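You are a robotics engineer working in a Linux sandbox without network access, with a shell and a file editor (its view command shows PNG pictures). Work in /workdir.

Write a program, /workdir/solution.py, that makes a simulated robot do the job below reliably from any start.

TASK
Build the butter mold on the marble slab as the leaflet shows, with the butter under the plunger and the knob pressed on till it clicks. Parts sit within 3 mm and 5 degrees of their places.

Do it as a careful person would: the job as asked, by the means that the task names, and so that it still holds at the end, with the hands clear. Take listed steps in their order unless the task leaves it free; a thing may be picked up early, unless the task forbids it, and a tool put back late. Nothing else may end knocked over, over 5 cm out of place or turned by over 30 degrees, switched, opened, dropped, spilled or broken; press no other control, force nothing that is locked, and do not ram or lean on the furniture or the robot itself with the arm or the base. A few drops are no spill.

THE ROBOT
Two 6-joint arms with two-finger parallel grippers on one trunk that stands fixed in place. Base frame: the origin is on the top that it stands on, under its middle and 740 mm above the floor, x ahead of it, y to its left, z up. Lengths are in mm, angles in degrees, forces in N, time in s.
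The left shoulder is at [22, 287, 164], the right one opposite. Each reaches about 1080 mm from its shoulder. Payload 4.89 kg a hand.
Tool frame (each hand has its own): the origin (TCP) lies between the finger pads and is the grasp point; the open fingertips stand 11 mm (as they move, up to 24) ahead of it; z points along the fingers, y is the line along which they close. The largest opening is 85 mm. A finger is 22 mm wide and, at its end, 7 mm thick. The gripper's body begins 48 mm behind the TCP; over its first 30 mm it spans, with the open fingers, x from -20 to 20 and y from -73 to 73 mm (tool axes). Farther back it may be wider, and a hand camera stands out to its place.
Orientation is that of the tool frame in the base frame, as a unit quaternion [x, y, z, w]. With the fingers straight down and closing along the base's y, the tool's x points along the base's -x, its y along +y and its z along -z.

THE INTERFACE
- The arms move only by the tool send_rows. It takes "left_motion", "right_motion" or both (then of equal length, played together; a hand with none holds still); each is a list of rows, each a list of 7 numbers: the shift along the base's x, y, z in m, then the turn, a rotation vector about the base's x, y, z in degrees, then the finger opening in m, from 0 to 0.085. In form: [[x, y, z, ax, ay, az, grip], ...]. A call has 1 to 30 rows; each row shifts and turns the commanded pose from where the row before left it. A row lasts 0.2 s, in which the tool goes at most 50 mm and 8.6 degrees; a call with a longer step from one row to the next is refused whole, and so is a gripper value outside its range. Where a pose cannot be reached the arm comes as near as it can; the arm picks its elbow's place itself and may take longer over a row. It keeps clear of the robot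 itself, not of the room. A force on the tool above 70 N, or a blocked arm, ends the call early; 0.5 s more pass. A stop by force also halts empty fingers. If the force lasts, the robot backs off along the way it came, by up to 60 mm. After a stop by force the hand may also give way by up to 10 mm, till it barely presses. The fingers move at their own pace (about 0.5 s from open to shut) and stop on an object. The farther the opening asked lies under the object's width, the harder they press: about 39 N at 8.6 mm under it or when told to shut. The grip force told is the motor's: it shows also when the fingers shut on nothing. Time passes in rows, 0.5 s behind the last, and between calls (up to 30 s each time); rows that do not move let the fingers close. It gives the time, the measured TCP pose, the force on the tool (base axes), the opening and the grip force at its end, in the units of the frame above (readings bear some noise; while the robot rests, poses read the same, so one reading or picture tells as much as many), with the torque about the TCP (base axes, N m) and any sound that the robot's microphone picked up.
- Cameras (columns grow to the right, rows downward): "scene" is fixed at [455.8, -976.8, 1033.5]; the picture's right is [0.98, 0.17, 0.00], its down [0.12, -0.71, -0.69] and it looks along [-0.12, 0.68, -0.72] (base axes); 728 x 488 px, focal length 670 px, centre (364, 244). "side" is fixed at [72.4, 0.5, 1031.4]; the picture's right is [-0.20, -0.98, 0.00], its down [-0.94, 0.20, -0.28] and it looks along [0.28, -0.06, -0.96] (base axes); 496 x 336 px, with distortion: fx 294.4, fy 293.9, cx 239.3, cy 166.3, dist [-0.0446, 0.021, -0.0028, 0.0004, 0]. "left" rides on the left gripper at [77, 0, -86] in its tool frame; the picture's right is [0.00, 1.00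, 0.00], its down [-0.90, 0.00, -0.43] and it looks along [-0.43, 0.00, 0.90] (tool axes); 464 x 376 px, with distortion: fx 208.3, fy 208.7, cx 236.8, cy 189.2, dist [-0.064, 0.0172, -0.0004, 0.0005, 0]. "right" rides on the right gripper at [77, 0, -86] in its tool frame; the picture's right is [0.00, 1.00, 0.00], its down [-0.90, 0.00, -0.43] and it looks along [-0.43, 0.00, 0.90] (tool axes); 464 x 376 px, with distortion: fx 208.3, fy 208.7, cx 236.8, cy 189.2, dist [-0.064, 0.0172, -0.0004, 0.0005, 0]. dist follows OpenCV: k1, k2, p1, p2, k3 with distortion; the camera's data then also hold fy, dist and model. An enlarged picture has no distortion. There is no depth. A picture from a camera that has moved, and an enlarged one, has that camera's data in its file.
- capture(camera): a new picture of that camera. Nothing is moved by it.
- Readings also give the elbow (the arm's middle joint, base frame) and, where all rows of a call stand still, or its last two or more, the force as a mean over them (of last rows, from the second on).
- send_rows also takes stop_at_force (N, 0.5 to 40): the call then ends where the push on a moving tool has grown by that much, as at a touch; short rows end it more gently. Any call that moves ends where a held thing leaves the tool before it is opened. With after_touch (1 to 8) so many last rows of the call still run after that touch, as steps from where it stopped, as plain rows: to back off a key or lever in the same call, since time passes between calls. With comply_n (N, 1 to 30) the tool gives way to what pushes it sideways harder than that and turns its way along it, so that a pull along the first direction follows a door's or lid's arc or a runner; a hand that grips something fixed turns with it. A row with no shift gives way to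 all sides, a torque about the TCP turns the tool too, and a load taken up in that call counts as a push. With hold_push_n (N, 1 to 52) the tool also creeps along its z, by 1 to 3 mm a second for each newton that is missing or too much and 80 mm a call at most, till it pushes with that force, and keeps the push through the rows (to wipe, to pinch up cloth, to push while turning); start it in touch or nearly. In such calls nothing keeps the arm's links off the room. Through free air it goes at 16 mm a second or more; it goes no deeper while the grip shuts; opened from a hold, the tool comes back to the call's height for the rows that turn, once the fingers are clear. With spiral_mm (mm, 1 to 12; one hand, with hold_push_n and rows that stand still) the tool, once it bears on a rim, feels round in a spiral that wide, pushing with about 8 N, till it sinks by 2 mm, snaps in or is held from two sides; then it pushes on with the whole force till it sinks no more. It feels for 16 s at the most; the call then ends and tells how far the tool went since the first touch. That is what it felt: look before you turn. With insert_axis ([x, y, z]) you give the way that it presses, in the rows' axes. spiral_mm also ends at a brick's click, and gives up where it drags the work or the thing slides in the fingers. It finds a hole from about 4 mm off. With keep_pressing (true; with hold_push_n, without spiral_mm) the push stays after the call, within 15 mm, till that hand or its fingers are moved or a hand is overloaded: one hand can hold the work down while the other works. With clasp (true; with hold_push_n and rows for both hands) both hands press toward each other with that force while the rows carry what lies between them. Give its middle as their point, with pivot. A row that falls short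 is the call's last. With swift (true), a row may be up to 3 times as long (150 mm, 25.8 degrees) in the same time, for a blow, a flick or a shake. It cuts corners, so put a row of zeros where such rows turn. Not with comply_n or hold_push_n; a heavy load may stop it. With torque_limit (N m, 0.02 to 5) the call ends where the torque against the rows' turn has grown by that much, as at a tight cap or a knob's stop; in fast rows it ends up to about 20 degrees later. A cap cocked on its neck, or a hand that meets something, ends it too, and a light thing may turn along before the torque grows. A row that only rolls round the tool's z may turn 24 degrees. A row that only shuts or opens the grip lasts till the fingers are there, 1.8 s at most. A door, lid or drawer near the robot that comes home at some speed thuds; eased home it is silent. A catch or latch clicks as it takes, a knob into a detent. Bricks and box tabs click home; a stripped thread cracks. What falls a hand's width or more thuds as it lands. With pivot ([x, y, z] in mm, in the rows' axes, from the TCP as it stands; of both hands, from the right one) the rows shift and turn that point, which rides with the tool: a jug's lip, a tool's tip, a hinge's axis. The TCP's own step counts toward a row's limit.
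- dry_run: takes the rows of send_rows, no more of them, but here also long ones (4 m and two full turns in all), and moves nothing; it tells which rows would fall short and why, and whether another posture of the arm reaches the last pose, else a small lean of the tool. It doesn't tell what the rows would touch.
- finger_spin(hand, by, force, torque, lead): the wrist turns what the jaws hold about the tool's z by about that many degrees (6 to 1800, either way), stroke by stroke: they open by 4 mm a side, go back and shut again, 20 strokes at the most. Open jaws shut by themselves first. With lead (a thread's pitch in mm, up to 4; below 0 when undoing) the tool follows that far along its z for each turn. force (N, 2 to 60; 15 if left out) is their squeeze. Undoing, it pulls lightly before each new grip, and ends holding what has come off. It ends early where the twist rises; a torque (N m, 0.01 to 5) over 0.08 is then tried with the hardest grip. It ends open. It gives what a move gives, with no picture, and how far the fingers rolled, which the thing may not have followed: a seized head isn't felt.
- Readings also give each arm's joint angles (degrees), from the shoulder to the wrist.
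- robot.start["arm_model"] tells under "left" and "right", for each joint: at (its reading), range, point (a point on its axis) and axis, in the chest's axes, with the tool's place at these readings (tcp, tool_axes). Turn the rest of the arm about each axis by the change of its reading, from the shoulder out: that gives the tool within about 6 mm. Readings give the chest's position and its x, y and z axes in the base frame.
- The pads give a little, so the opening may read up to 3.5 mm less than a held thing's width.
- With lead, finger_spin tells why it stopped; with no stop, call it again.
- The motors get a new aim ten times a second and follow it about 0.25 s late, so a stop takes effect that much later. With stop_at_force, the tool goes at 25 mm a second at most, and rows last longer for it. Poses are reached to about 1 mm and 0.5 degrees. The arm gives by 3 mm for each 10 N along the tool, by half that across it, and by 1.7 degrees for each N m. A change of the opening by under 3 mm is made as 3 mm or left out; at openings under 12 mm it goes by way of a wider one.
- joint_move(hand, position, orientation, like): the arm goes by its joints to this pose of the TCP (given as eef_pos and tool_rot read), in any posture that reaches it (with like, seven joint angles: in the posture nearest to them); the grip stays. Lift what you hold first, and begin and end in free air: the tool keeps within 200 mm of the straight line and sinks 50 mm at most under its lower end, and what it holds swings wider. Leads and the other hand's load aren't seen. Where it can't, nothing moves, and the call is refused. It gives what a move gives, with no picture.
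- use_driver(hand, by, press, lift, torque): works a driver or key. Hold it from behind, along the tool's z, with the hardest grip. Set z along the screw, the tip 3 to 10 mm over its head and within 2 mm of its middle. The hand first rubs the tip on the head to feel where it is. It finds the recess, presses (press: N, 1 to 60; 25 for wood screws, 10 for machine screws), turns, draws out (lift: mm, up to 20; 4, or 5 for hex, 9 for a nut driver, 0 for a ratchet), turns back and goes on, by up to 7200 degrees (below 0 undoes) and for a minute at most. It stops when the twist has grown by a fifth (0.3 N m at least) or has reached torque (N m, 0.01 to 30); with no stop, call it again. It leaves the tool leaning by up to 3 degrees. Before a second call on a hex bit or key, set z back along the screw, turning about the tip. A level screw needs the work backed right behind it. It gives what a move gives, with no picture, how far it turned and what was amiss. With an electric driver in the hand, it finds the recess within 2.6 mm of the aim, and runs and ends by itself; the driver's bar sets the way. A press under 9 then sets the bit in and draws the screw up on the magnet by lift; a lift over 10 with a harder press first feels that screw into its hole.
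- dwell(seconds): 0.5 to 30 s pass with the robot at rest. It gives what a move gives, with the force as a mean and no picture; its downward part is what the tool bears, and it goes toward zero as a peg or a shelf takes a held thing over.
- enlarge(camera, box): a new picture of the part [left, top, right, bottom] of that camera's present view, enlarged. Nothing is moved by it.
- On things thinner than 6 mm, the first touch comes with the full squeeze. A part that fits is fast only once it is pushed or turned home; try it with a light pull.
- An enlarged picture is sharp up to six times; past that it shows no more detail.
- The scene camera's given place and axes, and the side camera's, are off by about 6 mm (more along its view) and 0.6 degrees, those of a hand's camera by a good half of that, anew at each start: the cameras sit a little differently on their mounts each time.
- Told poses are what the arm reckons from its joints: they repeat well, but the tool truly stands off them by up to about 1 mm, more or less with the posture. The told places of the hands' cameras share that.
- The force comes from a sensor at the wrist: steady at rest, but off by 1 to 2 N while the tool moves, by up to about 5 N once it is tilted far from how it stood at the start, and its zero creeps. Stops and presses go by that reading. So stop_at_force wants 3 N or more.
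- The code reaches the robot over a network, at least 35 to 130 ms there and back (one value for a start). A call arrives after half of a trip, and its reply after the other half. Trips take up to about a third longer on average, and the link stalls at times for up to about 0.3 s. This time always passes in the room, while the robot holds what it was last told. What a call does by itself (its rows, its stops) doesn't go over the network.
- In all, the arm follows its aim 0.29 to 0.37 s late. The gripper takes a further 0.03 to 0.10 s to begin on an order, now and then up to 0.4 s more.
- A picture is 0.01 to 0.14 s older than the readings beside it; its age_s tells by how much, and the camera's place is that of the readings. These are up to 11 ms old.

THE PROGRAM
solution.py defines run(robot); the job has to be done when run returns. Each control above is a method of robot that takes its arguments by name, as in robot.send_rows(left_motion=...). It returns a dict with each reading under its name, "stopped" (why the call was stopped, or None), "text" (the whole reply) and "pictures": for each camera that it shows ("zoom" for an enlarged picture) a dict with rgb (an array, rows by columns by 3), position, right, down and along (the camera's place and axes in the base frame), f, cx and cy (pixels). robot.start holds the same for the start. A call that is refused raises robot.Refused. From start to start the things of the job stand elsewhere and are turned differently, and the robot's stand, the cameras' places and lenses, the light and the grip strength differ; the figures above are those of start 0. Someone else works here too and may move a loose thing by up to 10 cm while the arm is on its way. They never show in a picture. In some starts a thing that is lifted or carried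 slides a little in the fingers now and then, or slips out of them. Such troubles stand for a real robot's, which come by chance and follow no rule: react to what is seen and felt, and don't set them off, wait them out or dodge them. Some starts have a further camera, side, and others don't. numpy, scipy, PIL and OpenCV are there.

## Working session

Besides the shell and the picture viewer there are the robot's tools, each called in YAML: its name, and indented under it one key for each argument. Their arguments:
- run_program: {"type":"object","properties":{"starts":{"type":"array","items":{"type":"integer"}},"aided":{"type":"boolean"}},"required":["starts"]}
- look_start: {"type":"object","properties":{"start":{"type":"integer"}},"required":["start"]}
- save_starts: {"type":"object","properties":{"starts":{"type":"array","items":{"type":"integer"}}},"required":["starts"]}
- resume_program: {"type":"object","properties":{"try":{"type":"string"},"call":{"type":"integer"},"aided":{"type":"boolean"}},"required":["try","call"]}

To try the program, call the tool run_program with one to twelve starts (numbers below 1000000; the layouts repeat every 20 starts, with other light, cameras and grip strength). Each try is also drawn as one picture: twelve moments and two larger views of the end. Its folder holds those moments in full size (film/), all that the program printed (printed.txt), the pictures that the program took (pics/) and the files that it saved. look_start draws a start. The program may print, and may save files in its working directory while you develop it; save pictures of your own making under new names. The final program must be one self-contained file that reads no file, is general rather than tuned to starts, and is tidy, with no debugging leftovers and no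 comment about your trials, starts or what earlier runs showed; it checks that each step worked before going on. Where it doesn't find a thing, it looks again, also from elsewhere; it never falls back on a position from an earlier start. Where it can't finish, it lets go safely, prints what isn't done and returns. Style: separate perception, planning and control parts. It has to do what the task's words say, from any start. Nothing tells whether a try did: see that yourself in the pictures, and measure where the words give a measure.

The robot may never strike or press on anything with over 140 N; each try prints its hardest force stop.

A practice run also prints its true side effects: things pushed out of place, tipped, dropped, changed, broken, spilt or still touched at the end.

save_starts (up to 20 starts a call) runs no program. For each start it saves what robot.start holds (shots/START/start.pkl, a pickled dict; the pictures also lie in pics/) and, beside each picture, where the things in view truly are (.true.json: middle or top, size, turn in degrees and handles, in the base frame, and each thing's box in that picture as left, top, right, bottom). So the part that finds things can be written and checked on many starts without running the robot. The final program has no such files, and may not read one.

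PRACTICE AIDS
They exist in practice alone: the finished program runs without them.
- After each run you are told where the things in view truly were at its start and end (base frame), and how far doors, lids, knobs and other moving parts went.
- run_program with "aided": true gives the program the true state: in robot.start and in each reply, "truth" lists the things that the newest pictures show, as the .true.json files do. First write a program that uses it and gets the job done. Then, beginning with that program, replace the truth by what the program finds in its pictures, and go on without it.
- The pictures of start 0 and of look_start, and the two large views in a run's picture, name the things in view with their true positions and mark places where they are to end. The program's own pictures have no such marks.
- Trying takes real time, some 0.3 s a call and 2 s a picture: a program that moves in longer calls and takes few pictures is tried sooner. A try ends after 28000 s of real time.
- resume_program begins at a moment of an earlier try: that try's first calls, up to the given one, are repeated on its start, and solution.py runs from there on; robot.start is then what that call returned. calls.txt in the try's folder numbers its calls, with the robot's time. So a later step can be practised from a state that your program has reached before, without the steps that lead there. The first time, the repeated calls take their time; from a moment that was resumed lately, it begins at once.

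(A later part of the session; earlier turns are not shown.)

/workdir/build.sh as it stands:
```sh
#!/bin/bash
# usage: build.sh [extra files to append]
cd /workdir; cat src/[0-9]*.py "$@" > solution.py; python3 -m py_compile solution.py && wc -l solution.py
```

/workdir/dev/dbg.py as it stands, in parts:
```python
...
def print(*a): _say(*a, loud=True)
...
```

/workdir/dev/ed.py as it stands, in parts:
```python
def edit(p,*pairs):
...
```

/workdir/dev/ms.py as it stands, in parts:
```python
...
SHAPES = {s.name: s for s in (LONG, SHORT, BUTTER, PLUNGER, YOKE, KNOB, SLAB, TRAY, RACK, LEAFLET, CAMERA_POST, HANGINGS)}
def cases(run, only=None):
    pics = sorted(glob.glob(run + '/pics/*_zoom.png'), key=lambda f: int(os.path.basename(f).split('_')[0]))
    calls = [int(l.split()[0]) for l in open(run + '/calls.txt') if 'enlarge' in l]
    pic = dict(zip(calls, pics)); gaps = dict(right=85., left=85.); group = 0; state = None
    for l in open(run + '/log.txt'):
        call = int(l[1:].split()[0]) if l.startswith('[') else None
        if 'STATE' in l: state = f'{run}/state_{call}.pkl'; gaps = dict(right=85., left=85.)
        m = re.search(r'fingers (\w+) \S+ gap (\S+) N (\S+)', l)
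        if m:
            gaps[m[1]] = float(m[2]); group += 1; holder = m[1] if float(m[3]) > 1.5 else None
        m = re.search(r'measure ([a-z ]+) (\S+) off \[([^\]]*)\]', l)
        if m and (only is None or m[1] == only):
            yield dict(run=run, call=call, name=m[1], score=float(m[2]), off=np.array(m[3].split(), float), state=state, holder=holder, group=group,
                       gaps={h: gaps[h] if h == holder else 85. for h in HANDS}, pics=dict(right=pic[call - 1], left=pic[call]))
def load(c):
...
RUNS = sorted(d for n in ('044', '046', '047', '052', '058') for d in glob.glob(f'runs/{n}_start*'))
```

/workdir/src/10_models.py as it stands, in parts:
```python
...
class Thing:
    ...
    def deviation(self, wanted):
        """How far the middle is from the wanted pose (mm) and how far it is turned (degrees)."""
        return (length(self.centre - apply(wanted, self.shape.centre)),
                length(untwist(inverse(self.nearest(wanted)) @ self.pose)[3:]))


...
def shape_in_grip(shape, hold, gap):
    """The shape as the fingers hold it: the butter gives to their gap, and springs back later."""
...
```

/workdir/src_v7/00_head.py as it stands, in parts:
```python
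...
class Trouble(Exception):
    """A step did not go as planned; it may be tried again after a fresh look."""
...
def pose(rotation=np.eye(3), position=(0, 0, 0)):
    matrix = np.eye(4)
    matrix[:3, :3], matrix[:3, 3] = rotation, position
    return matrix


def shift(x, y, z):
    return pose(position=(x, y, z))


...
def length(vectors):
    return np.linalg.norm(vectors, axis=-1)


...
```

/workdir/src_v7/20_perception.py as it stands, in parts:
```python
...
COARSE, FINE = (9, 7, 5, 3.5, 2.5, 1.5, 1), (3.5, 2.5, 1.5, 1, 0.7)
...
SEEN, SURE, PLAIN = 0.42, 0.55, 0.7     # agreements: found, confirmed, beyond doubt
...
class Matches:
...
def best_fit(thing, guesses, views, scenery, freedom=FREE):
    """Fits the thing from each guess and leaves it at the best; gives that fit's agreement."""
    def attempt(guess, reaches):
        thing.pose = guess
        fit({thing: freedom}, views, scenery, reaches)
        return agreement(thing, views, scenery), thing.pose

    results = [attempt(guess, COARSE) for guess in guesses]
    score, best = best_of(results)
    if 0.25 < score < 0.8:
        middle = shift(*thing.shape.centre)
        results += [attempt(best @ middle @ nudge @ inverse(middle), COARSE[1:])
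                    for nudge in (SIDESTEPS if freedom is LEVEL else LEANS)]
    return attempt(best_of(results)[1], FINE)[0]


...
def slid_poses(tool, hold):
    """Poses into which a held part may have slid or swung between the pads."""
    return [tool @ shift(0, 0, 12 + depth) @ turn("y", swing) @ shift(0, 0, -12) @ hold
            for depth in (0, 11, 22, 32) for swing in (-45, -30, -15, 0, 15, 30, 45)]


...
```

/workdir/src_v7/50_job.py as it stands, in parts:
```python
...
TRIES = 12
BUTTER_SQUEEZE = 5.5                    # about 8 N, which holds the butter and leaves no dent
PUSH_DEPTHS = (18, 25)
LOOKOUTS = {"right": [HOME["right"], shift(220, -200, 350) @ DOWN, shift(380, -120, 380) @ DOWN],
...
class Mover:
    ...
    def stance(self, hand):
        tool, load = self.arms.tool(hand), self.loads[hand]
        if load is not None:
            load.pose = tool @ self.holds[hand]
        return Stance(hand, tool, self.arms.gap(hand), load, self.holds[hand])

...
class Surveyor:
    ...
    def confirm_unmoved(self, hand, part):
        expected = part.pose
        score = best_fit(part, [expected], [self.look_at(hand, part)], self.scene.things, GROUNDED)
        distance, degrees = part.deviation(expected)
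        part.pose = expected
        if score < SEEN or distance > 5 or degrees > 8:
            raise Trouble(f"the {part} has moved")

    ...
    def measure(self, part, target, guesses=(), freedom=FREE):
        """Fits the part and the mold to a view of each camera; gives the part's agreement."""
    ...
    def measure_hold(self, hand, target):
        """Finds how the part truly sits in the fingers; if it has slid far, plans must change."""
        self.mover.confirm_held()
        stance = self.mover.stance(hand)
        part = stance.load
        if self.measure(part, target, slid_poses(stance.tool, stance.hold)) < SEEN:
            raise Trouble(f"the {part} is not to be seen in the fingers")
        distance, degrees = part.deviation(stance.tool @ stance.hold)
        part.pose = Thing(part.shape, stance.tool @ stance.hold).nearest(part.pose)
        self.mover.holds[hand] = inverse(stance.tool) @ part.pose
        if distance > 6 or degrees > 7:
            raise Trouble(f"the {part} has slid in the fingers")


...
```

View /tmp/m1.png

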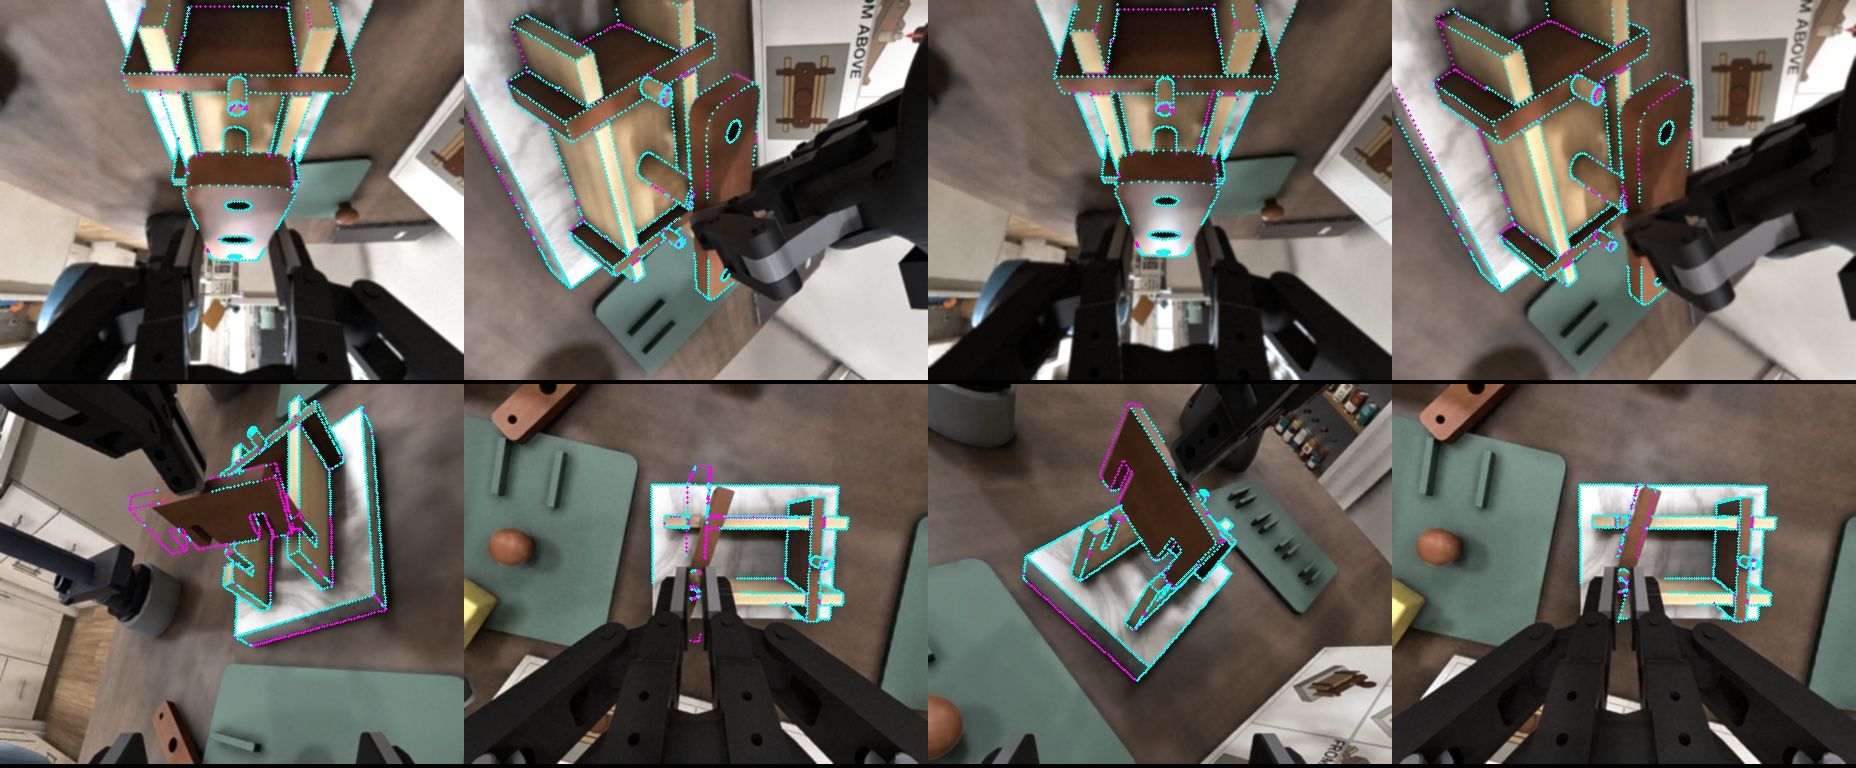

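```bash
cd /workdir && PYTHONPATH=dev python3 - <<'EOF'
from ed import edit
edit('src/20_perception.py',
('''    results = [attempt(guess, COARSE) for guess in guesses]
''', '''    results = [attempt(guess, COARSE) for guess in guesses] + [attempt(guesses[0], FINE)]
'''))
edit('src/50_job.py',
('''        part = stance.load
        if self.measure(part, target, slid_poses(stance.tool, stance.hold)) < SEEN:
            raise Trouble(f"the {part} is not to be seen in the fingers")
''', '''        part, shape = stance.load, stance.load.shape
        part.shape = shape_in_grip(shape, stance.hold, stance.opening)
        try:
            score = self.measure(part, target, slid_poses(stance.tool, stance.hold))
        finally:
            part.shape = shape
        if score < SEEN:
            raise Trouble(f"the {part} is not to be seen in the fingers")
'''),
('''BUTTER_SQUEEZE = 5.5                    # about 8 N, which holds the butter and leaves no dent
''', '''BUTTER_SQUEEZE = 5.5        # 6 to 10 N, which holds the cold butter and leaves no dent
'''))
EOF
sed -n 175,655p src/30_planning.py
```

```text
class Space:
    """The free space of one arm among the things, beside the other arm in any of its stances."""

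    def __init__(self, scene, stance, others, moved=None):
        """Moved maps things to poses at which they are to be thought of instead."""
        self.scene, self.stance, self.others = scene, stance, others
        self.things = [Thing(thing.shape, (moved or {}).get(thing, thing.pose))
                       for thing in scene.things if thing is not stance.load]
        self.things += [other.fingers() for other in others]

    def room(self, points, horizon, floor=0):
        """How far the points are from the floor, the wall and the things."""
        distances = [thing.distance(points, horizon) for thing in self.things]
        return np.min(distances + [points[:, 2] - floor, self.scene.wall - points[:, 0]], axis=0)

    def clears(self, tools, skin, margin, floor=0):
        tools = np.reshape(tools, (-1, 4, 4))
        return all(self.room(carried(some, skin).reshape(-1, 3), margin + 1, floor).min() >= margin
                   for some in np.array_split(tools, len(tools) // 8 + 1))

    def arm_fits(self, tools):
        """At which of the reachable tool poses the arm is clear of the things and the other arm."""
        stance = replace(self.stance, tool=tools)
        centres, radii = link_balls(stance.links, ALL_LINKS[2:])
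        room = self.room(centres.reshape(-1, 3), 80).reshape(len(tools), -1) - radii
        return np.all([room.min(1) > 18, *(apart(stance, other) for other in self.others)], axis=0)

    def arm_follows(self, tools):
        """Whether the arm can go through these tool poses, clear of itself and all else."""
        hand, tools = self.stance.hand, np.reshape(tools, (-1, 4, 4))
        return (reachable(hand, tools, self.stance.opening).all()
                and np.all(abs(np.diff(joints_for(hand, tools), axis=0)) <= 30)
                and self.arm_fits(tools).all())

    def fits(self, tools, margin):
        """Whether the arm can take all these poses, the gripper keeping the margin."""
        skin = self.stance.fingers().shape.skin
        return self.arm_follows(tools) and self.clears(tools, skin, margin)

    def is_aloft(self, tools, margin=TRAVEL_MARGIN):
        """Whether gripper and load are far from everything, and high over all loose parts."""
        tools, stance = np.reshape(tools, (-1, 4, 4)), self.stance
        if not self.clears(tools, stance.fingers().shape.skin, margin, TRAVEL_FLOOR):
            return False
        if stance.load is None:
            return True
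        skin = apply(stance.hold, stance.load.shape.skin)
        balls = carried(tools, skin[::5]), np.zeros(len(skin[::5]))
        own = arm_at(stance.hand, joints_for(stance.hand, tools))[1]
        gaps = [gap_to_links(balls, other.links, ALL_LINKS).min() for other in self.others]
        return (min(gap_to_links(balls, own, ALL_LINKS[:7]).min(), *gaps) > margin
                and self.clears(tools, skin, margin + SLIDE_MARGIN, TRAVEL_FLOOR - SLIDE_MARGIN))

    def is_open(self, tools, margin=TRAVEL_MARGIN):
        return self.arm_follows(tools) and self.is_aloft(tools, margin)

    def leg(self, start, end):
        """A free way between two poses: straight if it can be, else along the joints.

        An arm that has come to rest within its margins is given a few steps to leave them.
        """
        hand = self.stance.hand
        first, last = joints_for(hand, [start, end])
        count = int(max(abs(last - first).max() / 2.5, length(end[:3, 3] - start[:3, 3]) / 15)) + 2
        parts = np.linspace(0, 1, count)[:, None]
        by_joints = arm_at(hand, first + (last - first) * parts)[0]
        straight = by_joints.copy()
        straight[:, :3, 3] = start[:3, 3] + (end[:3, 3] - start[:3, 3]) * parts
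        grace = 1 if self.arm_follows(start) else min(3, count - 1)
        for way in (straight, by_joints):
            if self.arm_follows(way[grace:]) and self.is_aloft(way[1:], PASSING_MARGIN):
                return way
        return None

    def open_stops(self, goal):
        """Poses in the open over, round and between the hand's pose, the goal and home."""
        hand, start, chance = self.stance.hand, self.stance.tool, self.scene.chance
        ends = joints_for(hand, [start, goal, HOME[hand]])
        between = chance.dirichlet([0.25] * 3, 150) @ ends
        joints = chance.normal(between, chance.uniform(3, 16, (150, 1)))
        stops = [raised(end, rise) for end in (start, goal) for rise in (30, 70, 130)]
        return list(filter(self.is_open, [*stops, HOME[hand], *arm_at(hand, joints)[0]]))

    def route(self, goal):
        """The shortest free chain of legs to the goal, or None."""
        if not self.is_open(goal, PASSING_MARGIN):
            return None
        stops = [self.stance.tool, goal]
        leg = functools.lru_cache(maxsize=None)(lambda a, b: self.leg(stops[a], stops[b]))
        if leg(0, 1) is None:
            stops += self.open_stops(goal)
        joints = joints_for(self.stance.hand, stops)
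        costs = 10 + length(joints[:, None] - joints) ** 1.1
        for _ in range(250):
            before, chain = dijkstra(costs, indices=0, return_predecessors=True)[1], [1]
            while chain[0] > 0:
                chain.insert(0, before[chain[0]])
            if chain[0] < 0:
                break
            pairs = list(zip(chain, chain[1:]))
            blocked = next((pair for pair in pairs if leg(*pair) is None), None)
            if blocked is None:
                return [leg(*pair) for pair in pairs]
            costs[blocked] = np.inf
        return None

    def way_out(self, directions, least, margin):
        """Where a straight way, along the first direction that does, is in the open; or None."""
        stance = self.stance
        for direction in directions:
            ends = np.array([shift(*(distance * direction)) @ stance.tool
                             for distance in range(least, least + 150, 12)])
            ends = ends[reachable(stance.hand, ends, stance.opening)]
            end = next(filter(self.is_open, ends), None)
            if end is None:
                continue
            way = line(stance.tool, end)[1:]
            if self.fits(way, margin) and (stance.load is None or direction is UP or self.clears(
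                    way, apply(stance.hold, stance.load.shape.skin), 0)):
                return end
        return None

    def sees(self, tool, points):
        """The share of the points that nothing hides from the camera at this tool pose."""
        robot = screens(Stance(self.stance.hand, tool, self.stance.opening), self.others[0])
        return 1 - np.any([thing.hides(points, (tool @ CAMERA)[:3, 3], -0.5)
                           for thing in self.things + robot], axis=0).mean()


def bearing(azimuth, slant):
    """The direction that leans by slant from straight up toward the azimuth."""
    return (turn("z", azimuth) @ turn("y", slant))[:3, 2]


def viewpoints(target, direction, distance):
    """Tool poses whose camera looks at the target from that direction, past the fingers."""
    toward = Rotation.align_vectors([direction], [UP])[0].as_matrix()
    aim = pose(toward, target + distance * direction)
    return np.array([aim @ turn("z", roll) @ DOWN @ turn("y", dip) @ shift(*-CAMERA[:3, 3])
                     for dip in (8, 0) for roll in range(0, 360, 30)])


def sides_to_inspect(earlier):
    """Options for a view of a lying part, from another side than the earlier directions."""
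    sides = [(slant, bearing(way, slant)) for way in range(0, 360, 30) for slant in (17, 32)]
    return [(abs(slant - 32) / 20 + sum(max(0, 45 - angle(side, seen)) for seen in earlier) / 8,
             side, 250) for slant, side in sides]


def sides_to_observe(closing):
    """Options for a flat view of a part in the other hand, whose fingers close along that line."""
    return [(abs(slant - 55) / 15 + 1 - abs(bearing(azimuth, 90) @ closing) + farther / 40,
             bearing(azimuth, slant), 260 + farther)
            for azimuth in range(0, 360, 20) for slant in (40, 55, 65) for farther in (0, 60)]


def plan_view(space, target, options, watch=None):
    """A route to the best viewpoint among options of (cost, direction, distance), or None.

    The points to watch should be in plain sight, and a short way for the joints is preferred.
    """
    stance = space.stance
    watch = target[None] if watch is None else watch
    tools = np.concatenate([viewpoints(target, *option[1:]) for option in options])
    costs = np.repeat([option[0] for option in options], len(tools) // len(options))
    travel = abs(joints_for(stance.hand, tools) - joints_for(stance.hand, stance.tool))
    costs = costs + travel @ [1, 1, 1, 1, 1, 0.5] / 150 + angle(tools[:, :3, 2], -UP) / 60
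    usable = np.flatnonzero(in_range(joints_for(stance.hand, tools)))
    usable = usable[reachable(stance.hand, tools[usable], stance.opening)]
    ranked = []
    for index in usable[space.scene.cheapest(costs[usable], 400)]:
        if len(ranked) >= 4 and costs[index] > sorted(ranked)[0][0]:
            break
        if space.is_open(tools[index]):
            ranked.append((costs[index] + 8 * (1 - space.sees(tools[index], watch)), index))
    for _, index in sorted(ranked)[:6]:
        legs = space.route(tools[index])
        if legs:
            return legs
    return None


@dataclass
class Access:
    """How a hand comes at a part, to take it or to leave it, while the other hand stands by.

    With the fingers at the opening, it moves straight between outside and the tool pose;
    with the part in its fingers, straight between the tool pose and above.
    """
    tool: np.ndarray
    opening: float
    other: Stance
    outside: np.ndarray
    above: np.ndarray = None


def slants_from_base(stance):
    """Directions that lead up and away from the arm's own base."""
    x, y, _ = stance.tool[:3, 3] - SHOULDER * MIRROR[stance.hand]
    return [bearing(np.degrees(np.arctan2(y, x)) + off, slant)
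            for slant in (35, 60) for off in (0, 50, -50)]


def approach(scene, stance, other, margin):
    """How the open fingers get round the load at the stance, or away from it; or None."""
    place = {stance.load: stance.tool @ stance.hold}
    for play in (20, 13, 8):
        opening = min(stance.opening + play, WIDE_OPEN)
        space = Space(scene, Stance(stance.hand, stance.tool, opening), [other], place)
        if space.fits(stance.tool, margin):
            directions = [-stance.tool[:3, 2], UP, *slants_from_base(stance)]
            outside = space.way_out(directions, 45, margin)
            if outside is not None:
                return Access(stance.tool, opening, other, outside)
    return None


def access(scene, stance, other, directions, rise, margin):
    """The approach at the stance, and the load's way out along one of the directions; or None."""
    way = approach(scene, stance, other, margin)
    above = way and Space(scene, stance, [other]).way_out(directions, rise, margin)
    return None if above is None else replace(way, above=above)


def strain(hand, tools):
    """A cost for each tool pose: it grows with the lean and near the ends of the joints' ranges."""
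    joints, lean = joints_for(hand, tools), angle(tools[:, :3, 2], -UP)
    reserve = np.minimum(joints - JOINT_RANGE[:, 0], JOINT_RANGE[:, 1] - joints).min(1)
    cost = lean / 30 + (20 - reserve).clip(min=0) / 6 + abs(joints[:, 5]) / 300
    usable = in_range(joints) & (lean < 100)
    usable[usable] = reachable(hand, tools[usable], 40)
    return np.where(usable, cost, np.inf)


@dataclass
class Goal:
    """The poses of which a part is to get one, on a straight way down from entry above it.

    The fingers stay above the brim; where they have to, they let the part fall the rest.
    """
    poses: np.ndarray
    entry: float
    brim: float = 0.0

    def release(self, target, stance):
        """The stance in which the hand lets its load go."""
        tool = target @ inverse(stance.hold)
        lowest = apply(tool, gripper(round(stance.opening)).corners)[:, 2].min()
        return replace(stance, tool=raised(tool, max(0, self.brim - lowest)))

    def strains(self, hand, grip_tools):
        """For each grip, the least strain with which the hand could place the part."""
        tools = (self.poses @ grip_tools[:, None]).reshape(-1, 4, 4)
        return strain(hand, tools).reshape(len(grip_tools), -1).min(1)


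def seating(scene, step):
    seat = scene.seat(step)
    brim = seat[2, 3] + step.entry + 2 if step.shape is BUTTER else 0
    return Goal(seat @ step.shape.symmetries, step.entry, brim)


def free_spots(scene, part):
    """The roomiest spots on the table and the tray that lie apart and near the slab."""
    spots = [(x, y, 0) for x in range(160, 480, 20) for y in range(-380, 400, 20)]
    for tray in scene.loose(TRAY):
        spots += list(apply(tray.pose, [(x, y, 8) for x in (-40, 0, 40) for y in (10, 40)]))
    spots = np.array(spots, float)
    room = np.min([thing.distance(spots + 2 * UP, 150) for thing in scene.things
                   if thing is not part and thing.shape is not TRAY], axis=0)
    for tray in scene.loose(TRAY):
        room = np.where(spots[:, 2] < 4, np.minimum(room, tray.distance(spots, 150)), room)
    chosen = []
    for index in np.argsort(length(spots - scene.slab.centre) / 8 - room.clip(max=110)):
        if room[index] > 35 and all(length(spots[index] - spot) > 70 for spot in chosen):
            chosen.append(spots[index])
    return chosen[:7]


def parking(scene, part, rest):
    """The goal of laying the part down on a free spot, in that way of resting."""
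    shape, others = part.shape, [thing for thing in scene.things if thing is not part]
    lying = [shift(*spot) @ turn("z", yaw) @ shape.grounded(rest)
             for spot in free_spots(scene, part) for yaw in range(0, 360, 30)]
    clear = [place for place in lying if all(
        thing.distance(apply(raised(place, 9), shape.skin), 9).min() > 8 for thing in others)]
    return Goal((np.reshape(clear, (-1, 1, 4, 4)) @ shape.symmetries).reshape(-1, 4, 4), 5)


@dataclass
class Handover:
    """The taker's stance, and how the fingers of each hand get round the part or away from it."""
    taker: Stance
    giving: Access
    taking: Access


@dataclass
class Delivery:
    """How a held part gets to its target: through the handovers, then by the access."""
    target: np.ndarray
    way: Access
    handovers: tuple = ()


def plan_placing(scene, stance, goal):
    """The delivery of the held part to the cheapest of the goal's poses; or None."""
    for index in scene.cheapest(strain(stance.hand, goal.poses @ inverse(stance.hold)), 12):
        target = goal.poses[index]
        way = access(scene, goal.release(target, stance), resting(OTHER[stance.hand]), [UP],
                     round(goal.entry) + 20, 1.5)
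        if way:
            return Delivery(target, way)
    return None


def holding(hand, part, grip):
    return Stance(hand, part.pose @ grip.tool, grip.width, part, inverse(grip.tool))


@functools.lru_cache(maxsize=None)
def fists_on(shape):
    """For each of the shape's grips, the centres of the open gripper's balls."""
    return np.concatenate([hand_balls(grip.tool[None], grip.width + 10)[0] for grip in shape.grips])


def can_share(one, two):
    """Whether either hand can open and close on the part while the other one holds it."""
    return all(Thing(gripper(round(shut.opening)), inverse(shut.hold)).distance(
        apply(inverse(wide.hold), gripper(round(wide.opening) + 8).skin), 4).min() > 3
        for shut, wide in ((one, two), (two, one)))


def plan_meeting(scene, giver, taker):
    """The handover at a place in the air where both hands can hold the part; or None."""
    def stances_at(place):
        return [replace(stance, tool=place @ inverse(stance.hold)) for stance in (giver, taker)]

    spaces = [Space(scene, stance, [resting(OTHER[stance.hand])]) for stance in (giver, taker)]
    places = MEETING_PLACES @ shift(*-giver.load.shape.centre)
    costs = sum(strain(stance.hand, stance.tool) for stance in stances_at(places))
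    places = places[scene.cheapest(costs + MEETING_PLACES[:, 2, 3] / 150, 800)]
    if len(places):
        one, two = stances_at(places)
        places = places[apart(one, two) & spaces[0].arm_fits(one.tool)
                        & spaces[1].arm_fits(two.tool)]
    for one, two in map(stances_at, places[:15]):
        if spaces[0].is_open(one.tool) and spaces[1].is_open(two.tool):
            taking = approach(scene, two, one, 3)
            giving = taking and approach(scene, one, two, 3)
            if giving:
                return Handover(two, giving, taking)
    return None


def plan_delivery(scene, giver, goal, handovers):
    """The delivery of the held part with so many changes of hands; or None."""
    if not handovers:
        return plan_placing(scene, giver, goal)
    shape, hand = giver.load.shape, OTHER[giver.hand]
    centres, radii = hand_balls(inverse(giver.hold)[None], giver.opening + 10)
    gaps = (length(fists_on(shape)[:, :, None] - centres) - radii - radii[:, None]).min((1, 2))
    costs = np.where(gaps > 0, shape.grip_costs + (10 - gaps).clip(min=0) / 3, np.inf)
    if handovers == 1:
        indices = scene.cheapest(costs + goal.strains(hand, shape.grip_tools))
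    else:
        indices = scene.cheapest(costs)[::7]
    takers = (holding(hand, giver.load, shape.grips[index]) for index in indices)
    for taker in itertools.islice(filter(functools.partial(can_share, giver), takers), 20):
        rest = plan_delivery(scene, taker, goal, handovers - 1)
        first = rest and plan_meeting(scene, giver, taker)
        if first:
            return replace(rest, handovers=(first, *rest.handovers))
    return None


def finger_room(scene, part, tool, width):
    """How far the fingers, a little open round the part, are from the other things."""
    points = apply(tool, gripper(round(width) + 8, False).skin)
    return min(thing.distance(points, 10).min() for thing in scene.things if thing is not part)


def pickings(scene, parts, goal=None):
    """The stances in which a hand can take one of the parts, with their accesses, cheapest first.

    With a goal, only those from which the hand may reach that too.
    """
    stances, costs = [], []
    for hand, part in itertools.product(HANDS, parts):
        shape = part.shape
        stances += [holding(hand, part, grip) for grip in shape.grips]
        costs += list(strain(hand, part.pose @ shape.grip_tools) + shape.grip_costs
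                      + length(part.centre - HOME[hand][:3, 3]) / 200
                      + (goal.strains(hand, shape.grip_tools) if goal else 0))
    ranked = [stances[index] for index in scene.cheapest(np.array(costs))]
    roomy = (stance for stance in ranked if stance.fingers().corners[:, 2].min() > 0.5
             and finger_room(scene, stance.load, stance.tool, stance.opening) > 1)
    for stand_by, some in zip((resting, reared), itertools.tee(roomy)):
        for stance in some:
            way = access(scene, stance, stand_by(OTHER[stance.hand]),
                         [UP, *slants_from_base(stance)], 30, 1)
            if way:
                yield stance, way


def plan_pick(scene, parts, goal):
    """The stance, the access and the delivery that bring one of the parts to the goal; or None."""
    for handovers, count in ((0, 40), (1, 12), (2, 3)):
        options = pickings(scene, parts, None if handovers else goal)
        for stance, way in itertools.islice(options, count):
            delivery = plan_delivery(scene, stance, goal, handovers)
            at_home = Stance(stance.hand, HOME[stance.hand], way.opening)
            if delivery and Space(scene, at_home, [way.other]).route(way.outside):
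                return stance, way, delivery
    return None


def plan_touch(scene, part, opening, leans, travel=np.zeros(3)):
    """The access with which fingertips stand on the part's top and can then travel; or None.

    Gives the hand too. Fingers that are apart should stand in line with the part's length.
    """
    plumb = part.centre + np.arange(80, -30, -0.25)[:, None] * UP
    top = plumb[np.argmax(part.distance(plumb, 1) <= 0)]
    ways = [grip for yaw in range(0, 180, 15)
            for grip in grips(opening, top, 0, leans, turn("z", yaw))]
    tools = np.array([grip.tool for grip in ways])
    extra = [grip.cost for grip in ways] - abs(tools[:, :3, 1] @ part.pose[:3, 0]) * opening / 5
    costs = np.array([strain(hand, tools) + strain(hand, shift(*travel) @ tools) + extra
                      for hand in HANDS])
    for side, index in zip(*np.unravel_index(scene.cheapest(costs.ravel(), 150), costs.shape)):
        hand, tool = HANDS[side], tools[index]
        stance, other = Stance(hand, raised(tool, 3), opening), resting(OTHER[hand])
        space = Space(scene, stance, [other])
        if space.fits(line(stance.tool, shift(*travel) @ stance.tool), 0.5):
            outside = space.way_out([UP, *slants_from_base(stance)], 20, 0.5)
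            if outside is not None:
                return hand, Access(tool, opening, other, outside)
    return None


def settled(part):
    """The pose in which the part would rest if nothing propped it up."""
    ups = [part.pose[:3, :3] @ (rest @ same)[2, :3]
           for rest in part.shape.rests for same in part.shape.symmetries]
    righting = Rotation.align_vectors([UP], [max(ups, key=lambda up: up[2])])[0].as_matrix()
    return (shift(*part.centre[:2], max(0, part.corners[:, 2].min()))
            @ part.shape.grounded(pose(righting @ part.pose[:3, :3])))


def drags_into_the_clear(scene, part):
    """Level ways for a hemmed-in part, first those that leave the most room for a grip."""
    shape, others = part.shape, [thing for thing in scene.things if thing is not part]
    flat = settled(part)
    tools = flat @ shape.grip_tools
    upright = [index for index in np.argsort(angle(tools[:, :3, 2], -UP) / 5 + shape.grip_costs)
               if apply(tools[index], gripper(shape.grips[index].width).corners)[:, 2].min() > 0]
    upright = upright[:24]

    def room(place, travel):
        points = apply(raised(place, 2.5), shape.skin) + travel
        return min(0, *(thing.distance(points, 3).min() for thing in others))

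    def passable(travel):
        return room(part.pose, travel) > room(part.pose, 0) - 1 - length(travel) / 40

    def merit(travel):
        moved = shift(*travel) @ tools[upright]
        strains = np.min([strain(hand, moved) for hand in HANDS], axis=0).clip(max=12)
        rooms = [finger_room(scene, part, tool, shape.grips[index].width)
                 for tool, index in zip(moved, upright)]
        return (max(np.clip(rooms, -8, 8) - strains, default=0) + 3 * room(flat, travel)
                - length(travel) / 50 - length(part.centre + travel - scene.slab.centre) / 150)

    travels = []
    for azimuth in heading(part.pose) + np.arange(0, 360, 7.5):
        steps = np.arange(5, 221, 5)[:, None] * bearing(azimuth, 90)
        travels += list(itertools.takewhile(passable, steps))[1::4]
    return sorted(travels, key=merit, reverse=True)
```

```bash
cd /workdir && for d in runs/04[467]_* runs/05[28]_*; do grep -H -E "Trying again|Stopped" $d/log.txt | sed 's/runs\///; s/\/log.txt//' ; done | grep -v "butter has slid" | cut -c1-130; ./build.sh dev/dbg.py
```

```text
044_start81:[164   337] Trying again: the left hand was stopped on its way.
044_start81:[164   337] Trying again: the short board slipped out of the fingers.
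044_start81:[290   632] Trying again: the plunger has slid in the fingers.
044_start82:[304   708] Trying again: there is no free way for the right hand.
044_start82:[306   717] Trying again: there is no free way for the right hand.
044_start82:[308   726] Trying again: there is no free way for the right hand.
044_start82:[310   734] Trying again: there is no free way for the right hand.
044_start82:[312   742] Trying again: there is no free way for the right hand.
044_start82:[313   745] Trying again: the right hand did not get where it was sent.
044_start82:[314   746] Trying again: the right hand did not get where it was sent.
044_start83:[288   625] Trying again: the fingers did not close on the yoke.
044_start84:[190   384] Trying again: the short board has slid in the fingers.
044_start84:[290   622] Trying again: the right hand was stopped on its way.
044_start84:[290   622] Trying again: the plunger slipped out of the fingers.
044_start85:[100   192] Trying again: the left hand was stopped on its way.
044_start85:[100   192] Trying again: the long board slipped out of the fingers.
044_start85:[264   593] Trying again: the right hand was stopped on its way.
044_start85:[264   593] Trying again: the plunger slipped out of the fingers.
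044_start86:[333   716] Trying again: the right hand was stopped on its way.
044_start86:[333   716] Trying again: the yoke slipped out of the fingers.
044_start86:[355   754] Trying again: the right hand was stopped on its way.
044_start86:[355   754] Trying again: the yoke slipped out of the fingers.
046_start91:[290   644] Trying again: the knob has moved.
046_start93:[242   510] Trying again: the plunger has slid in the fingers.
046_start93:[304   672] Trying again: the right hand was stopped on its way.
046_start93:[304   672] Trying again: the knob slipped out of the fingers.
046_start93:[322   710] Trying again: the right hand was stopped on its way.
046_start93:[322   710] Trying again: the knob slipped out of the fingers.
046_start94:[ 91   153] Trying again: the long board has slid in the fingers.
046_start98:[112   210] Trying again: the long board has slid in the fingers.
046_start98:[122   233] Trying again: the long board has slid in the fingers.
046_start98:[188   390] Trying again: the left hand was stopped on its way.
046_start98:[188   390] Trying again: the short board slipped out of the fingers.
046_start98:[283   619] Trying again: the right hand was stopped on its way.
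046_start98:[283   619] Trying again: the plunger slipped out of the fingers.
046_start98:[301   648] Trying again: the right hand was stopped on its way.
046_start98:[301   648] Trying again: the plunger slipped out of the fingers.
046_start98:[351   762] Trying again: the right hand was stopped on its way.
046_start98:[351   762] Trying again: the yoke slipped out of the fingers.
047_start1403:[178   389] Trying again: the short board has slid in the fingers.
047_start1403:[195   433] Trying again: the short board is not in its place yet.
047_start1403:[204   454] Trying again: the short board is not in its place yet.
047_start1403:[211   472] Trying again: the short board is not in its place yet.
047_start1403:[218   485] Trying again: the short board is not in its place yet.
047_start1403:[225   501] Trying again: the short board is not in its place yet.
047_start1403:[232   519] Trying again: the short board is not in its place yet.
047_start1403:[239   534] Trying again: the short board is not in its place yet.
047_start1403:[246   551] Trying again: the short board is not in its place yet.
047_start1403:[253   566] Trying again: the short board is not in its place yet.
047_start1403:[260   582] Trying again: the short board is not in its place yet.
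047_start1403:[267   598] Trying again: the short board is not in its place yet.
047_start1403:[267   598] Stopped: the same step went wrong too often.
047_start1504:[236   507] Trying again: the fingers did not close on the butter.
047_start2009:[234   498] Trying again: the right hand was stopped on its way.
047_start2009:[234   498] Trying again: the plunger slipped out of the fingers.
047_start2009:[253   543] Trying again: the right hand was stopped on its way.
047_start2009:[253   543] Trying again: the plunger slipped out of the fingers.
052_start3113:[103   194] Trying again: the left hand was stopped on its way.
052_start3113:[103   194] Trying again: the long board slipped out of the fingers.
052_start3113:[155   303] Trying again: the short board has slid in the fingers.
052_start3113:[193   395] Trying again: the short board is not to be seen in the fingers.
052_start3113:[198   421] Trying again: the short board is not to be seen in the fingers.
052_start3113:[203   445] Trying again: the short board is not to be seen in the fingers.
052_start3113:[208   465] Trying again: the short board has slid in the fingers.
052_start3113:[214   498] Trying again: the part had to be laid down again.
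052_start3416:[235   508] Trying again: the right hand was stopped on its way.
052_start3416:[235   508] Trying again: the plunger slipped out of the fingers.
052_start3416:[258   555] Trying again: the plunger has slid in the fingers.
052_start3416:[296   652] Trying again: the yoke has slid in the fingers.
052_start3618:[102   190] Trying again: the left hand was stopped on its way.
052_start3618:[102   190] Trying again: the long board slipped out of the fingers.
052_start3618:[213   439] Trying again: the fingers did not close on the butter.
052_start4004:[ 95   180] Trying again: the left hand was stopped on its way.
052_start4004:[ 95   180] Trying again: the long board slipped out of the fingers.
052_start4004:[175   381] Trying again: the short board has slid in the fingers.
052_start4102:[189   402] Trying again: the left hand was stopped on its way.
052_start4102:[189   402] Trying again: the short board slipped out of the fingers.
058_start5000:[227   513] Trying again: the part had to be laid down again.
058_start5868:[292   660] Trying again: the fingers met something on the way to the yoke.
058_start6010:[124   219] Trying again: the long board has slid in the fingers.
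058_start6010:[332   733] Trying again: the right hand was stopped on its way.
058_start6010:[332   733] Trying again: the knob slipped out of the fingers.
058_start6131:[304   664] Trying again: the knob has moved.
058_start6131:[315   693] Trying again: the knob has moved.
2470 solution.py
```

```bash
cd /workdir && awk -F'[][ ]+' '$2>=294 && $2<=330' runs/058_start6131/log.txt | cut -c1-160; echo; awk -F'[][ ]+' '$2>=226 && $2<=252' runs/047_start1504/log.txt | cut -c1-160; echo;  awk -F'[][ ]+' '$2>=204 && $2<=228' runs/052_start3618/log.txt | cut -c1-160; echo; awk -F'[][ ]+' '$2>=100 && $2<=135' runs/046_start98/log.txt | cut -c1-160
```

```text
[301   655]   fit knob 0.93 [ 337.8 -118.3   17.7] [-0.9  3.6  0.1] # 76 0.7s locate
[301   655] plan_pick ('right', 'knob', array([ 339., -118.,   37.]), 'lean', 3, 'open', 58, '', 'handovers', 0, 'seat lean', 0) 0.9s
[302   658]   fingers right 58 gap 58.5 N 0.1
[304   664]   fit knob 0.93 [ 338.9 -118.6   17.9] [-73.7   2.4   4.7] # 77 0.1s confirm_unmoved
[304   664] Trying again: the knob has moved.
[308   669] plan_view right True 5.0s
[312   686]   fit knob 0.93 [ 337.8 -118.7   17.9] [-2.4  3.2  1. ] # 78 0.7s locate
[312   686] plan_pick ('right', 'knob', array([ 339., -119.,   37.]), 'lean', 3, 'open', 58, '', 'handovers', 0, 'seat lean', 0) 0.9s
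[313   689]   fingers right 58 gap 58.5 N 0.1
[315   693]   fit knob 0.93 [ 338.8 -118.6   18.1] [-72.1   0.3   5.3] # 79 0.1s confirm_unmoved
[315   693] Trying again: the knob has moved.
[319   698] plan_view right True 5.4s
[323   715]   fit knob 0.92 [ 337.9 -118.5   18. ] [-0.8  3.   1. ] # 80 0.7s locate
[323   715] plan_pick ('right', 'knob', array([ 339., -119.,   37.]), 'lean', 3, 'open', 58, '', 'handovers', 0, 'seat lean', 0) 0.7s
[324   718]   fingers right 58 gap 58.5 N 0.1
[326   723]   fit knob 0.92 [ 338.7 -118.5   18.2] [-73.1   3.    2.3] # 81 0.1s confirm_unmoved
[327   728]   feel right free left [-0.08 -0.15 -0.25] F [ 0.3  0.3 -0.1] 
[328   730]   fingers right 28 gap 36.7 N 34.2

[229   490]   fit butter 0.98 [ 359.2 -192.7   23.7] [56.  -0.1  0.2] # 63 0.7s locate
[229   490] plan_pick ('right', 'butter', array([ 359., -193.,   47.]), 'lean', 0, 'open', 68, '', 'handovers', 0, 'seat lean', 0) 0.3s
[230   492]   fingers right 68 gap 68.0 N 0.2
[232   498]   fit butter 0.96 [ 359.  -192.1   23.6] [55.9 -0.2 -0. ] # 64 0.1s confirm_unmoved
[233   502]   feel right free left [-0.36  0.44 -0.22] F [ 0.6 -0.5  0.6] 
[234   504]   fingers right 42.5 gap 42.1 N 0.1
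[235   505]   fingers right 68 gap 68.0 N 0.1
[236   507] Trying again: the fingers did not close on the butter.
[239   511] gone ['butter'] # 65
[242   511]   fit butter 0.96 [ 297.6 -232.7   21.2] [57.7  1.1  0.6] # 66 0.5s spot
[246   526]   fit butter 0.98 [ 297.  -233.3   23.4] [57.5 -0.6 -0. ] # 67 0.7s locate
[246   526] plan_pick ('right', 'butter', array([ 297., -233.,   47.]), 'lean', 0, 'open', 68, '', 'handovers', 0, 'seat lean', 0) 0.2s
[247   528]   fingers right 68 gap 68.0 N 0.1
[250   538]   fit butter 0.96 [ 296.4 -232.8   23.6] [57.8 -0.3 -0.3] # 68 0.1s confirm_unmoved
[251   542]   feel right free left [-1.61 -0.39  0.47] F [ 0.5 -0.6  0.8] 
[252   543]   fingers right 42.5 gap 44.8 N 9.7

[205   420]   fit butter 0.98 [386.5 -93.2  23.6] [35.2 -0.1  0.2] # 50 0.7s locate
[205   420] plan_pick ('right', 'butter', array([387., -93.,  47.]), 'lean', 0, 'open', 68, '', 'handovers', 0, 'seat lean', 0) 0.3s
[206   422]   fingers right 68 gap 68.0 N 0.1
[209   431]   fit butter 0.96 [386.2 -92.5  23.7] [35.2  0.  -0. ] # 51 0.1s confirm_unmoved
[210   435]   feel right free left [ 0.44 -0.58 -0.6 ] F [ 1.  -0.1 -0.1] 
[211   436]   fingers right 42.5 gap 43.2 N 0.3
[212   438]   fingers right 68 gap 68.0 N 0.0
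[213   439] Trying again: the fingers did not close on the butter.
[216   444] gone ['butter'] # 52
[219   444]   fit butter 0.96 [ 358.5 -151.1   21.3] [35.2 -4.4  0.1] # 53 0.5s spot
[223   461]   fit butter 0.98 [ 358.2 -151.7   23.8] [35.1 -0.1 -0.1] # 54 0.6s locate
[223   461] plan_pick ('right', 'butter', array([ 358., -152.,   47.]), 'lean', 0, 'open', 68, '', 'handovers', 0, 'seat lean', 0) 0.2s
[224   464]   fingers right 68 gap 68.0 N 0.1
[226   468]   fit butter 0.96 [ 357.9 -151.7   23.9] [35.1  0.1 -0.2] # 55 0.1s confirm_unmoved
[227   473]   feel right free left [-0.27  0.73 -0.57] F [0.6 0.3 0.9] 
[228   475]   fingers right 42.5 gap 44.4 N 8.5

[100   177]   fit long board 0.97 [331.9 382.9  36.9] [83.7 -0.8  0.2] # 29 0.1s confirm_unmoved
[101   181]   feel left free left [ 0.   -0.12 -0.35] F [0.2 0.1 0.2] 
[102   182]   fingers left 0 gap 10.1 N 37.1
[107   205]   fit slab 0.79 [338.4 101.3  14. ] [90.8  0.   0. ] # 30 0.5s confirm_slab
[109   205]   measure long board 0.87 off [ 0.71  0.89 65.66  0.29  0.23  0.56] # 31 0.6s 
[110   210]   feel left free left [-0.73  0.   -2.76] F [-1.1  2.4  6. ] 
[112   210]   measure long board 0.70 off [-1.46  1.16  5.11  0.57  0.33 -0.39] # 32 1.2s 
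[112   210] Trying again: the long board has slid in the fingers.
[117   227]   fit slab 0.66 [338.4 101.3  14. ] [90.8  0.   0. ] # 33 0.5s confirm_slab
[117   227]   fit slab 0.67 [337.9 101.1  14. ] [90.5  0.   0. ] # 34 1.3s locate
[119   227]   measure long board 0.90 off [ 1.64 -0.81 62.74 -1.23 -2.23 -0.49] # 35 0.6s 
[120   233]   feel left free left [-0.15  0.57 -0.2 ] F [-0.2  0.1  0.5] 
[122   233]   measure long board 0.93 off [-0.48 -0.3  -0.32 -0.14  0.04 -0.13] # 36 1.2s 
[122   233] Trying again: the long board has slid in the fingers.
[128   258]   fit slab 0.81 [338.4 101.3  14. ] [90.8  0.   0. ] # 37 0.2s confirm_slab
[130   258]   measure long board 0.89 off [-0.97 -0.34 64.22 -0.85 -0.23  0.22] # 38 0.7s 
[131   262]   feel left free left [-0.42  0.58 -0.14] F [-0.4  0.4 -0.7] 
[133   262]   measure long board 0.91 off [-0.68 -0.13 11.96  0.33 -0.03 -0.28] # 39 0.7s 
[134   264]   feel left free left [-0.89 -0.08 -0.86] F [-0.2  0.1 -0.5] 
[135   267]   feel left stop left [-0.11  0.33 -1.86] F [0.3 0.9 0.4] 
```

```bash
cd /workdir && cat > dev/ms6.py <<'EOF'
exec(open('dev/ms.py').read())
import collections
conf, fin, held = collections.defaultdict(list), collections.defaultdict(list), collections.defaultdict(list)
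for run in RUNS:
    last = {}; prev = None
    for l in open(run + '/log.txt'):
        m = re.search(r'fit ([a-z ]+) (\S+) \[([^\]]*)\] \[([^\]]*)\].* (\w+)$', l.strip())
        if m and m[1] != 'slab':
            sh = SHAPES[m[1]]; T = pose(Rotation.from_euler('ZYX', np.array(m[4].split(), float), degrees=True).as_matrix(), np.array(m[3].split(), float)) @ shift(*-sh.centre)
            if m[5] == 'locate': last[m[1]] = (T, float(m[2]))
            if m[5] == 'confirm_unmoved': conf[m[1]].append((*Thing(sh, T).deviation(last[m[1]][0]), 1 - float(m[2]), 1 - last[m[1]][1]))
        m = re.search(r'measure ([a-z ]+) (\S+) off \[([^\]]*)\]', l)
        if m: prev = (m[1], float(m[2]), np.array(m[3].split(), float))
        if 'STATE' in l and prev: fin[prev[0]].append((length(prev[2][:3]), length(prev[2][3:]), 1 - prev[1])); prev = None
for name, D in (('confirm: dist, deg, 1-score, 1-locate score', conf), ('seated: dist, deg, 1-score', fin)):
    print(name)
    for k, v in D.items(): print('  ', k, len(v), [np.sort(np.array(v)[:, i])[[len(v) // 2, -4, -3, -2, -1]].round(2).tolist() for i in range(len(v[0]))])
EOF
python3 dev/ms6.py
```

```text
confirm: dist, deg, 1-score, 1-locate score
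   long board 116 [[0.62, 1.21, 1.33, 1.36, 1.42], [0.42, 1.1, 1.42, 1.51, 1.53], [0.05, 0.08, 0.08, 0.09, 0.16], [0.07, 0.16, 0.16, 0.16, 0.2]]
   short board 116 [[0.82, 1.54, 1.6, 1.62, 1.68], [0.46, 2.11, 2.13, 2.52, 3.02], [0.19, 0.26, 0.29, 0.31, 0.33], [0.19, 0.28, 0.31, 0.32, 0.33]]
   butter 58 [[0.46, 1.0, 1.17, 1.35, 1.36], [0.36, 0.64, 0.67, 0.72, 0.86], [0.04, 0.04, 0.04, 0.04, 0.04], [0.02, 0.02, 0.02, 0.03, 0.05]]
   plunger 62 [[0.64, 1.08, 1.09, 1.12, 1.17], [0.17, 0.33, 0.33, 0.33, 0.36], [0.08, 0.12, 0.13, 0.14, 0.16], [0.06, 0.11, 0.12, 0.12, 0.12]]
   yoke 60 [[0.55, 1.21, 1.36, 1.58, 2.56], [0.28, 0.82, 0.9, 1.04, 1.07], [0.05, 0.13, 0.14, 0.14, 0.37], [0.07, 0.17, 0.18, 0.2, 0.23]]
   knob 61 [[0.58, 1.0, 1.02, 1.11, 1.16], [1.97, 6.05, 8.14, 8.2, 9.19], [0.08, 0.1, 0.1, 0.12, 0.16], [0.05, 0.17, 0.18, 0.21, 0.45]]
seated: dist, deg, 1-score
   long board 112 [[0.54, 1.14, 1.22, 1.31, 2.09], [0.27, 0.92, 1.01, 1.53, 1.72], [0.1, 0.14, 0.14, 0.14, 0.15]]
   short board 111 [[0.48, 1.11, 1.23, 1.37, 1.7], [0.44, 0.98, 1.0, 1.01, 1.33], [0.19, 0.27, 0.27, 0.27, 0.31]]
   butter 55 [[1.61, 2.86, 3.02, 3.76, 3.83], [0.85, 2.49, 2.56, 2.82, 3.29], [0.15, 0.43, 0.44, 0.46, 0.46]]
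   plunger 55 [[0.79, 1.31, 1.6, 1.65, 1.74], [0.34, 1.19, 1.23, 1.39, 1.79], [0.11, 0.17, 0.17, 0.18, 0.22]]
   yoke 55 [[0.62, 1.08, 1.1, 1.11, 1.13], [0.27, 0.66, 0.66, 1.19, 1.7], [0.08, 0.13, 0.16, 0.17, 0.29]]
   knob 55 [[1.66, 1.93, 1.95, 2.02, 2.18], [0.48, 0.82, 1.01, 1.28, 2.16], [0.08, 0.16, 0.17, 0.17, 0.2]]
```

```bash
cd /workdir && PYTHONPATH=dev python3 - <<'EOF'
from ed import edit
edit('src/50_job.py',
('''        if score < SEEN or distance > 5 or degrees > 8:
''', '''        if score < SEEN or distance > 5 or np.radians(degrees) * part.shape.radius > 6:
'''))
EOF
./build.sh dev/dbg.py; cp -r src src_v8
```

```text
2470 solution.py
```

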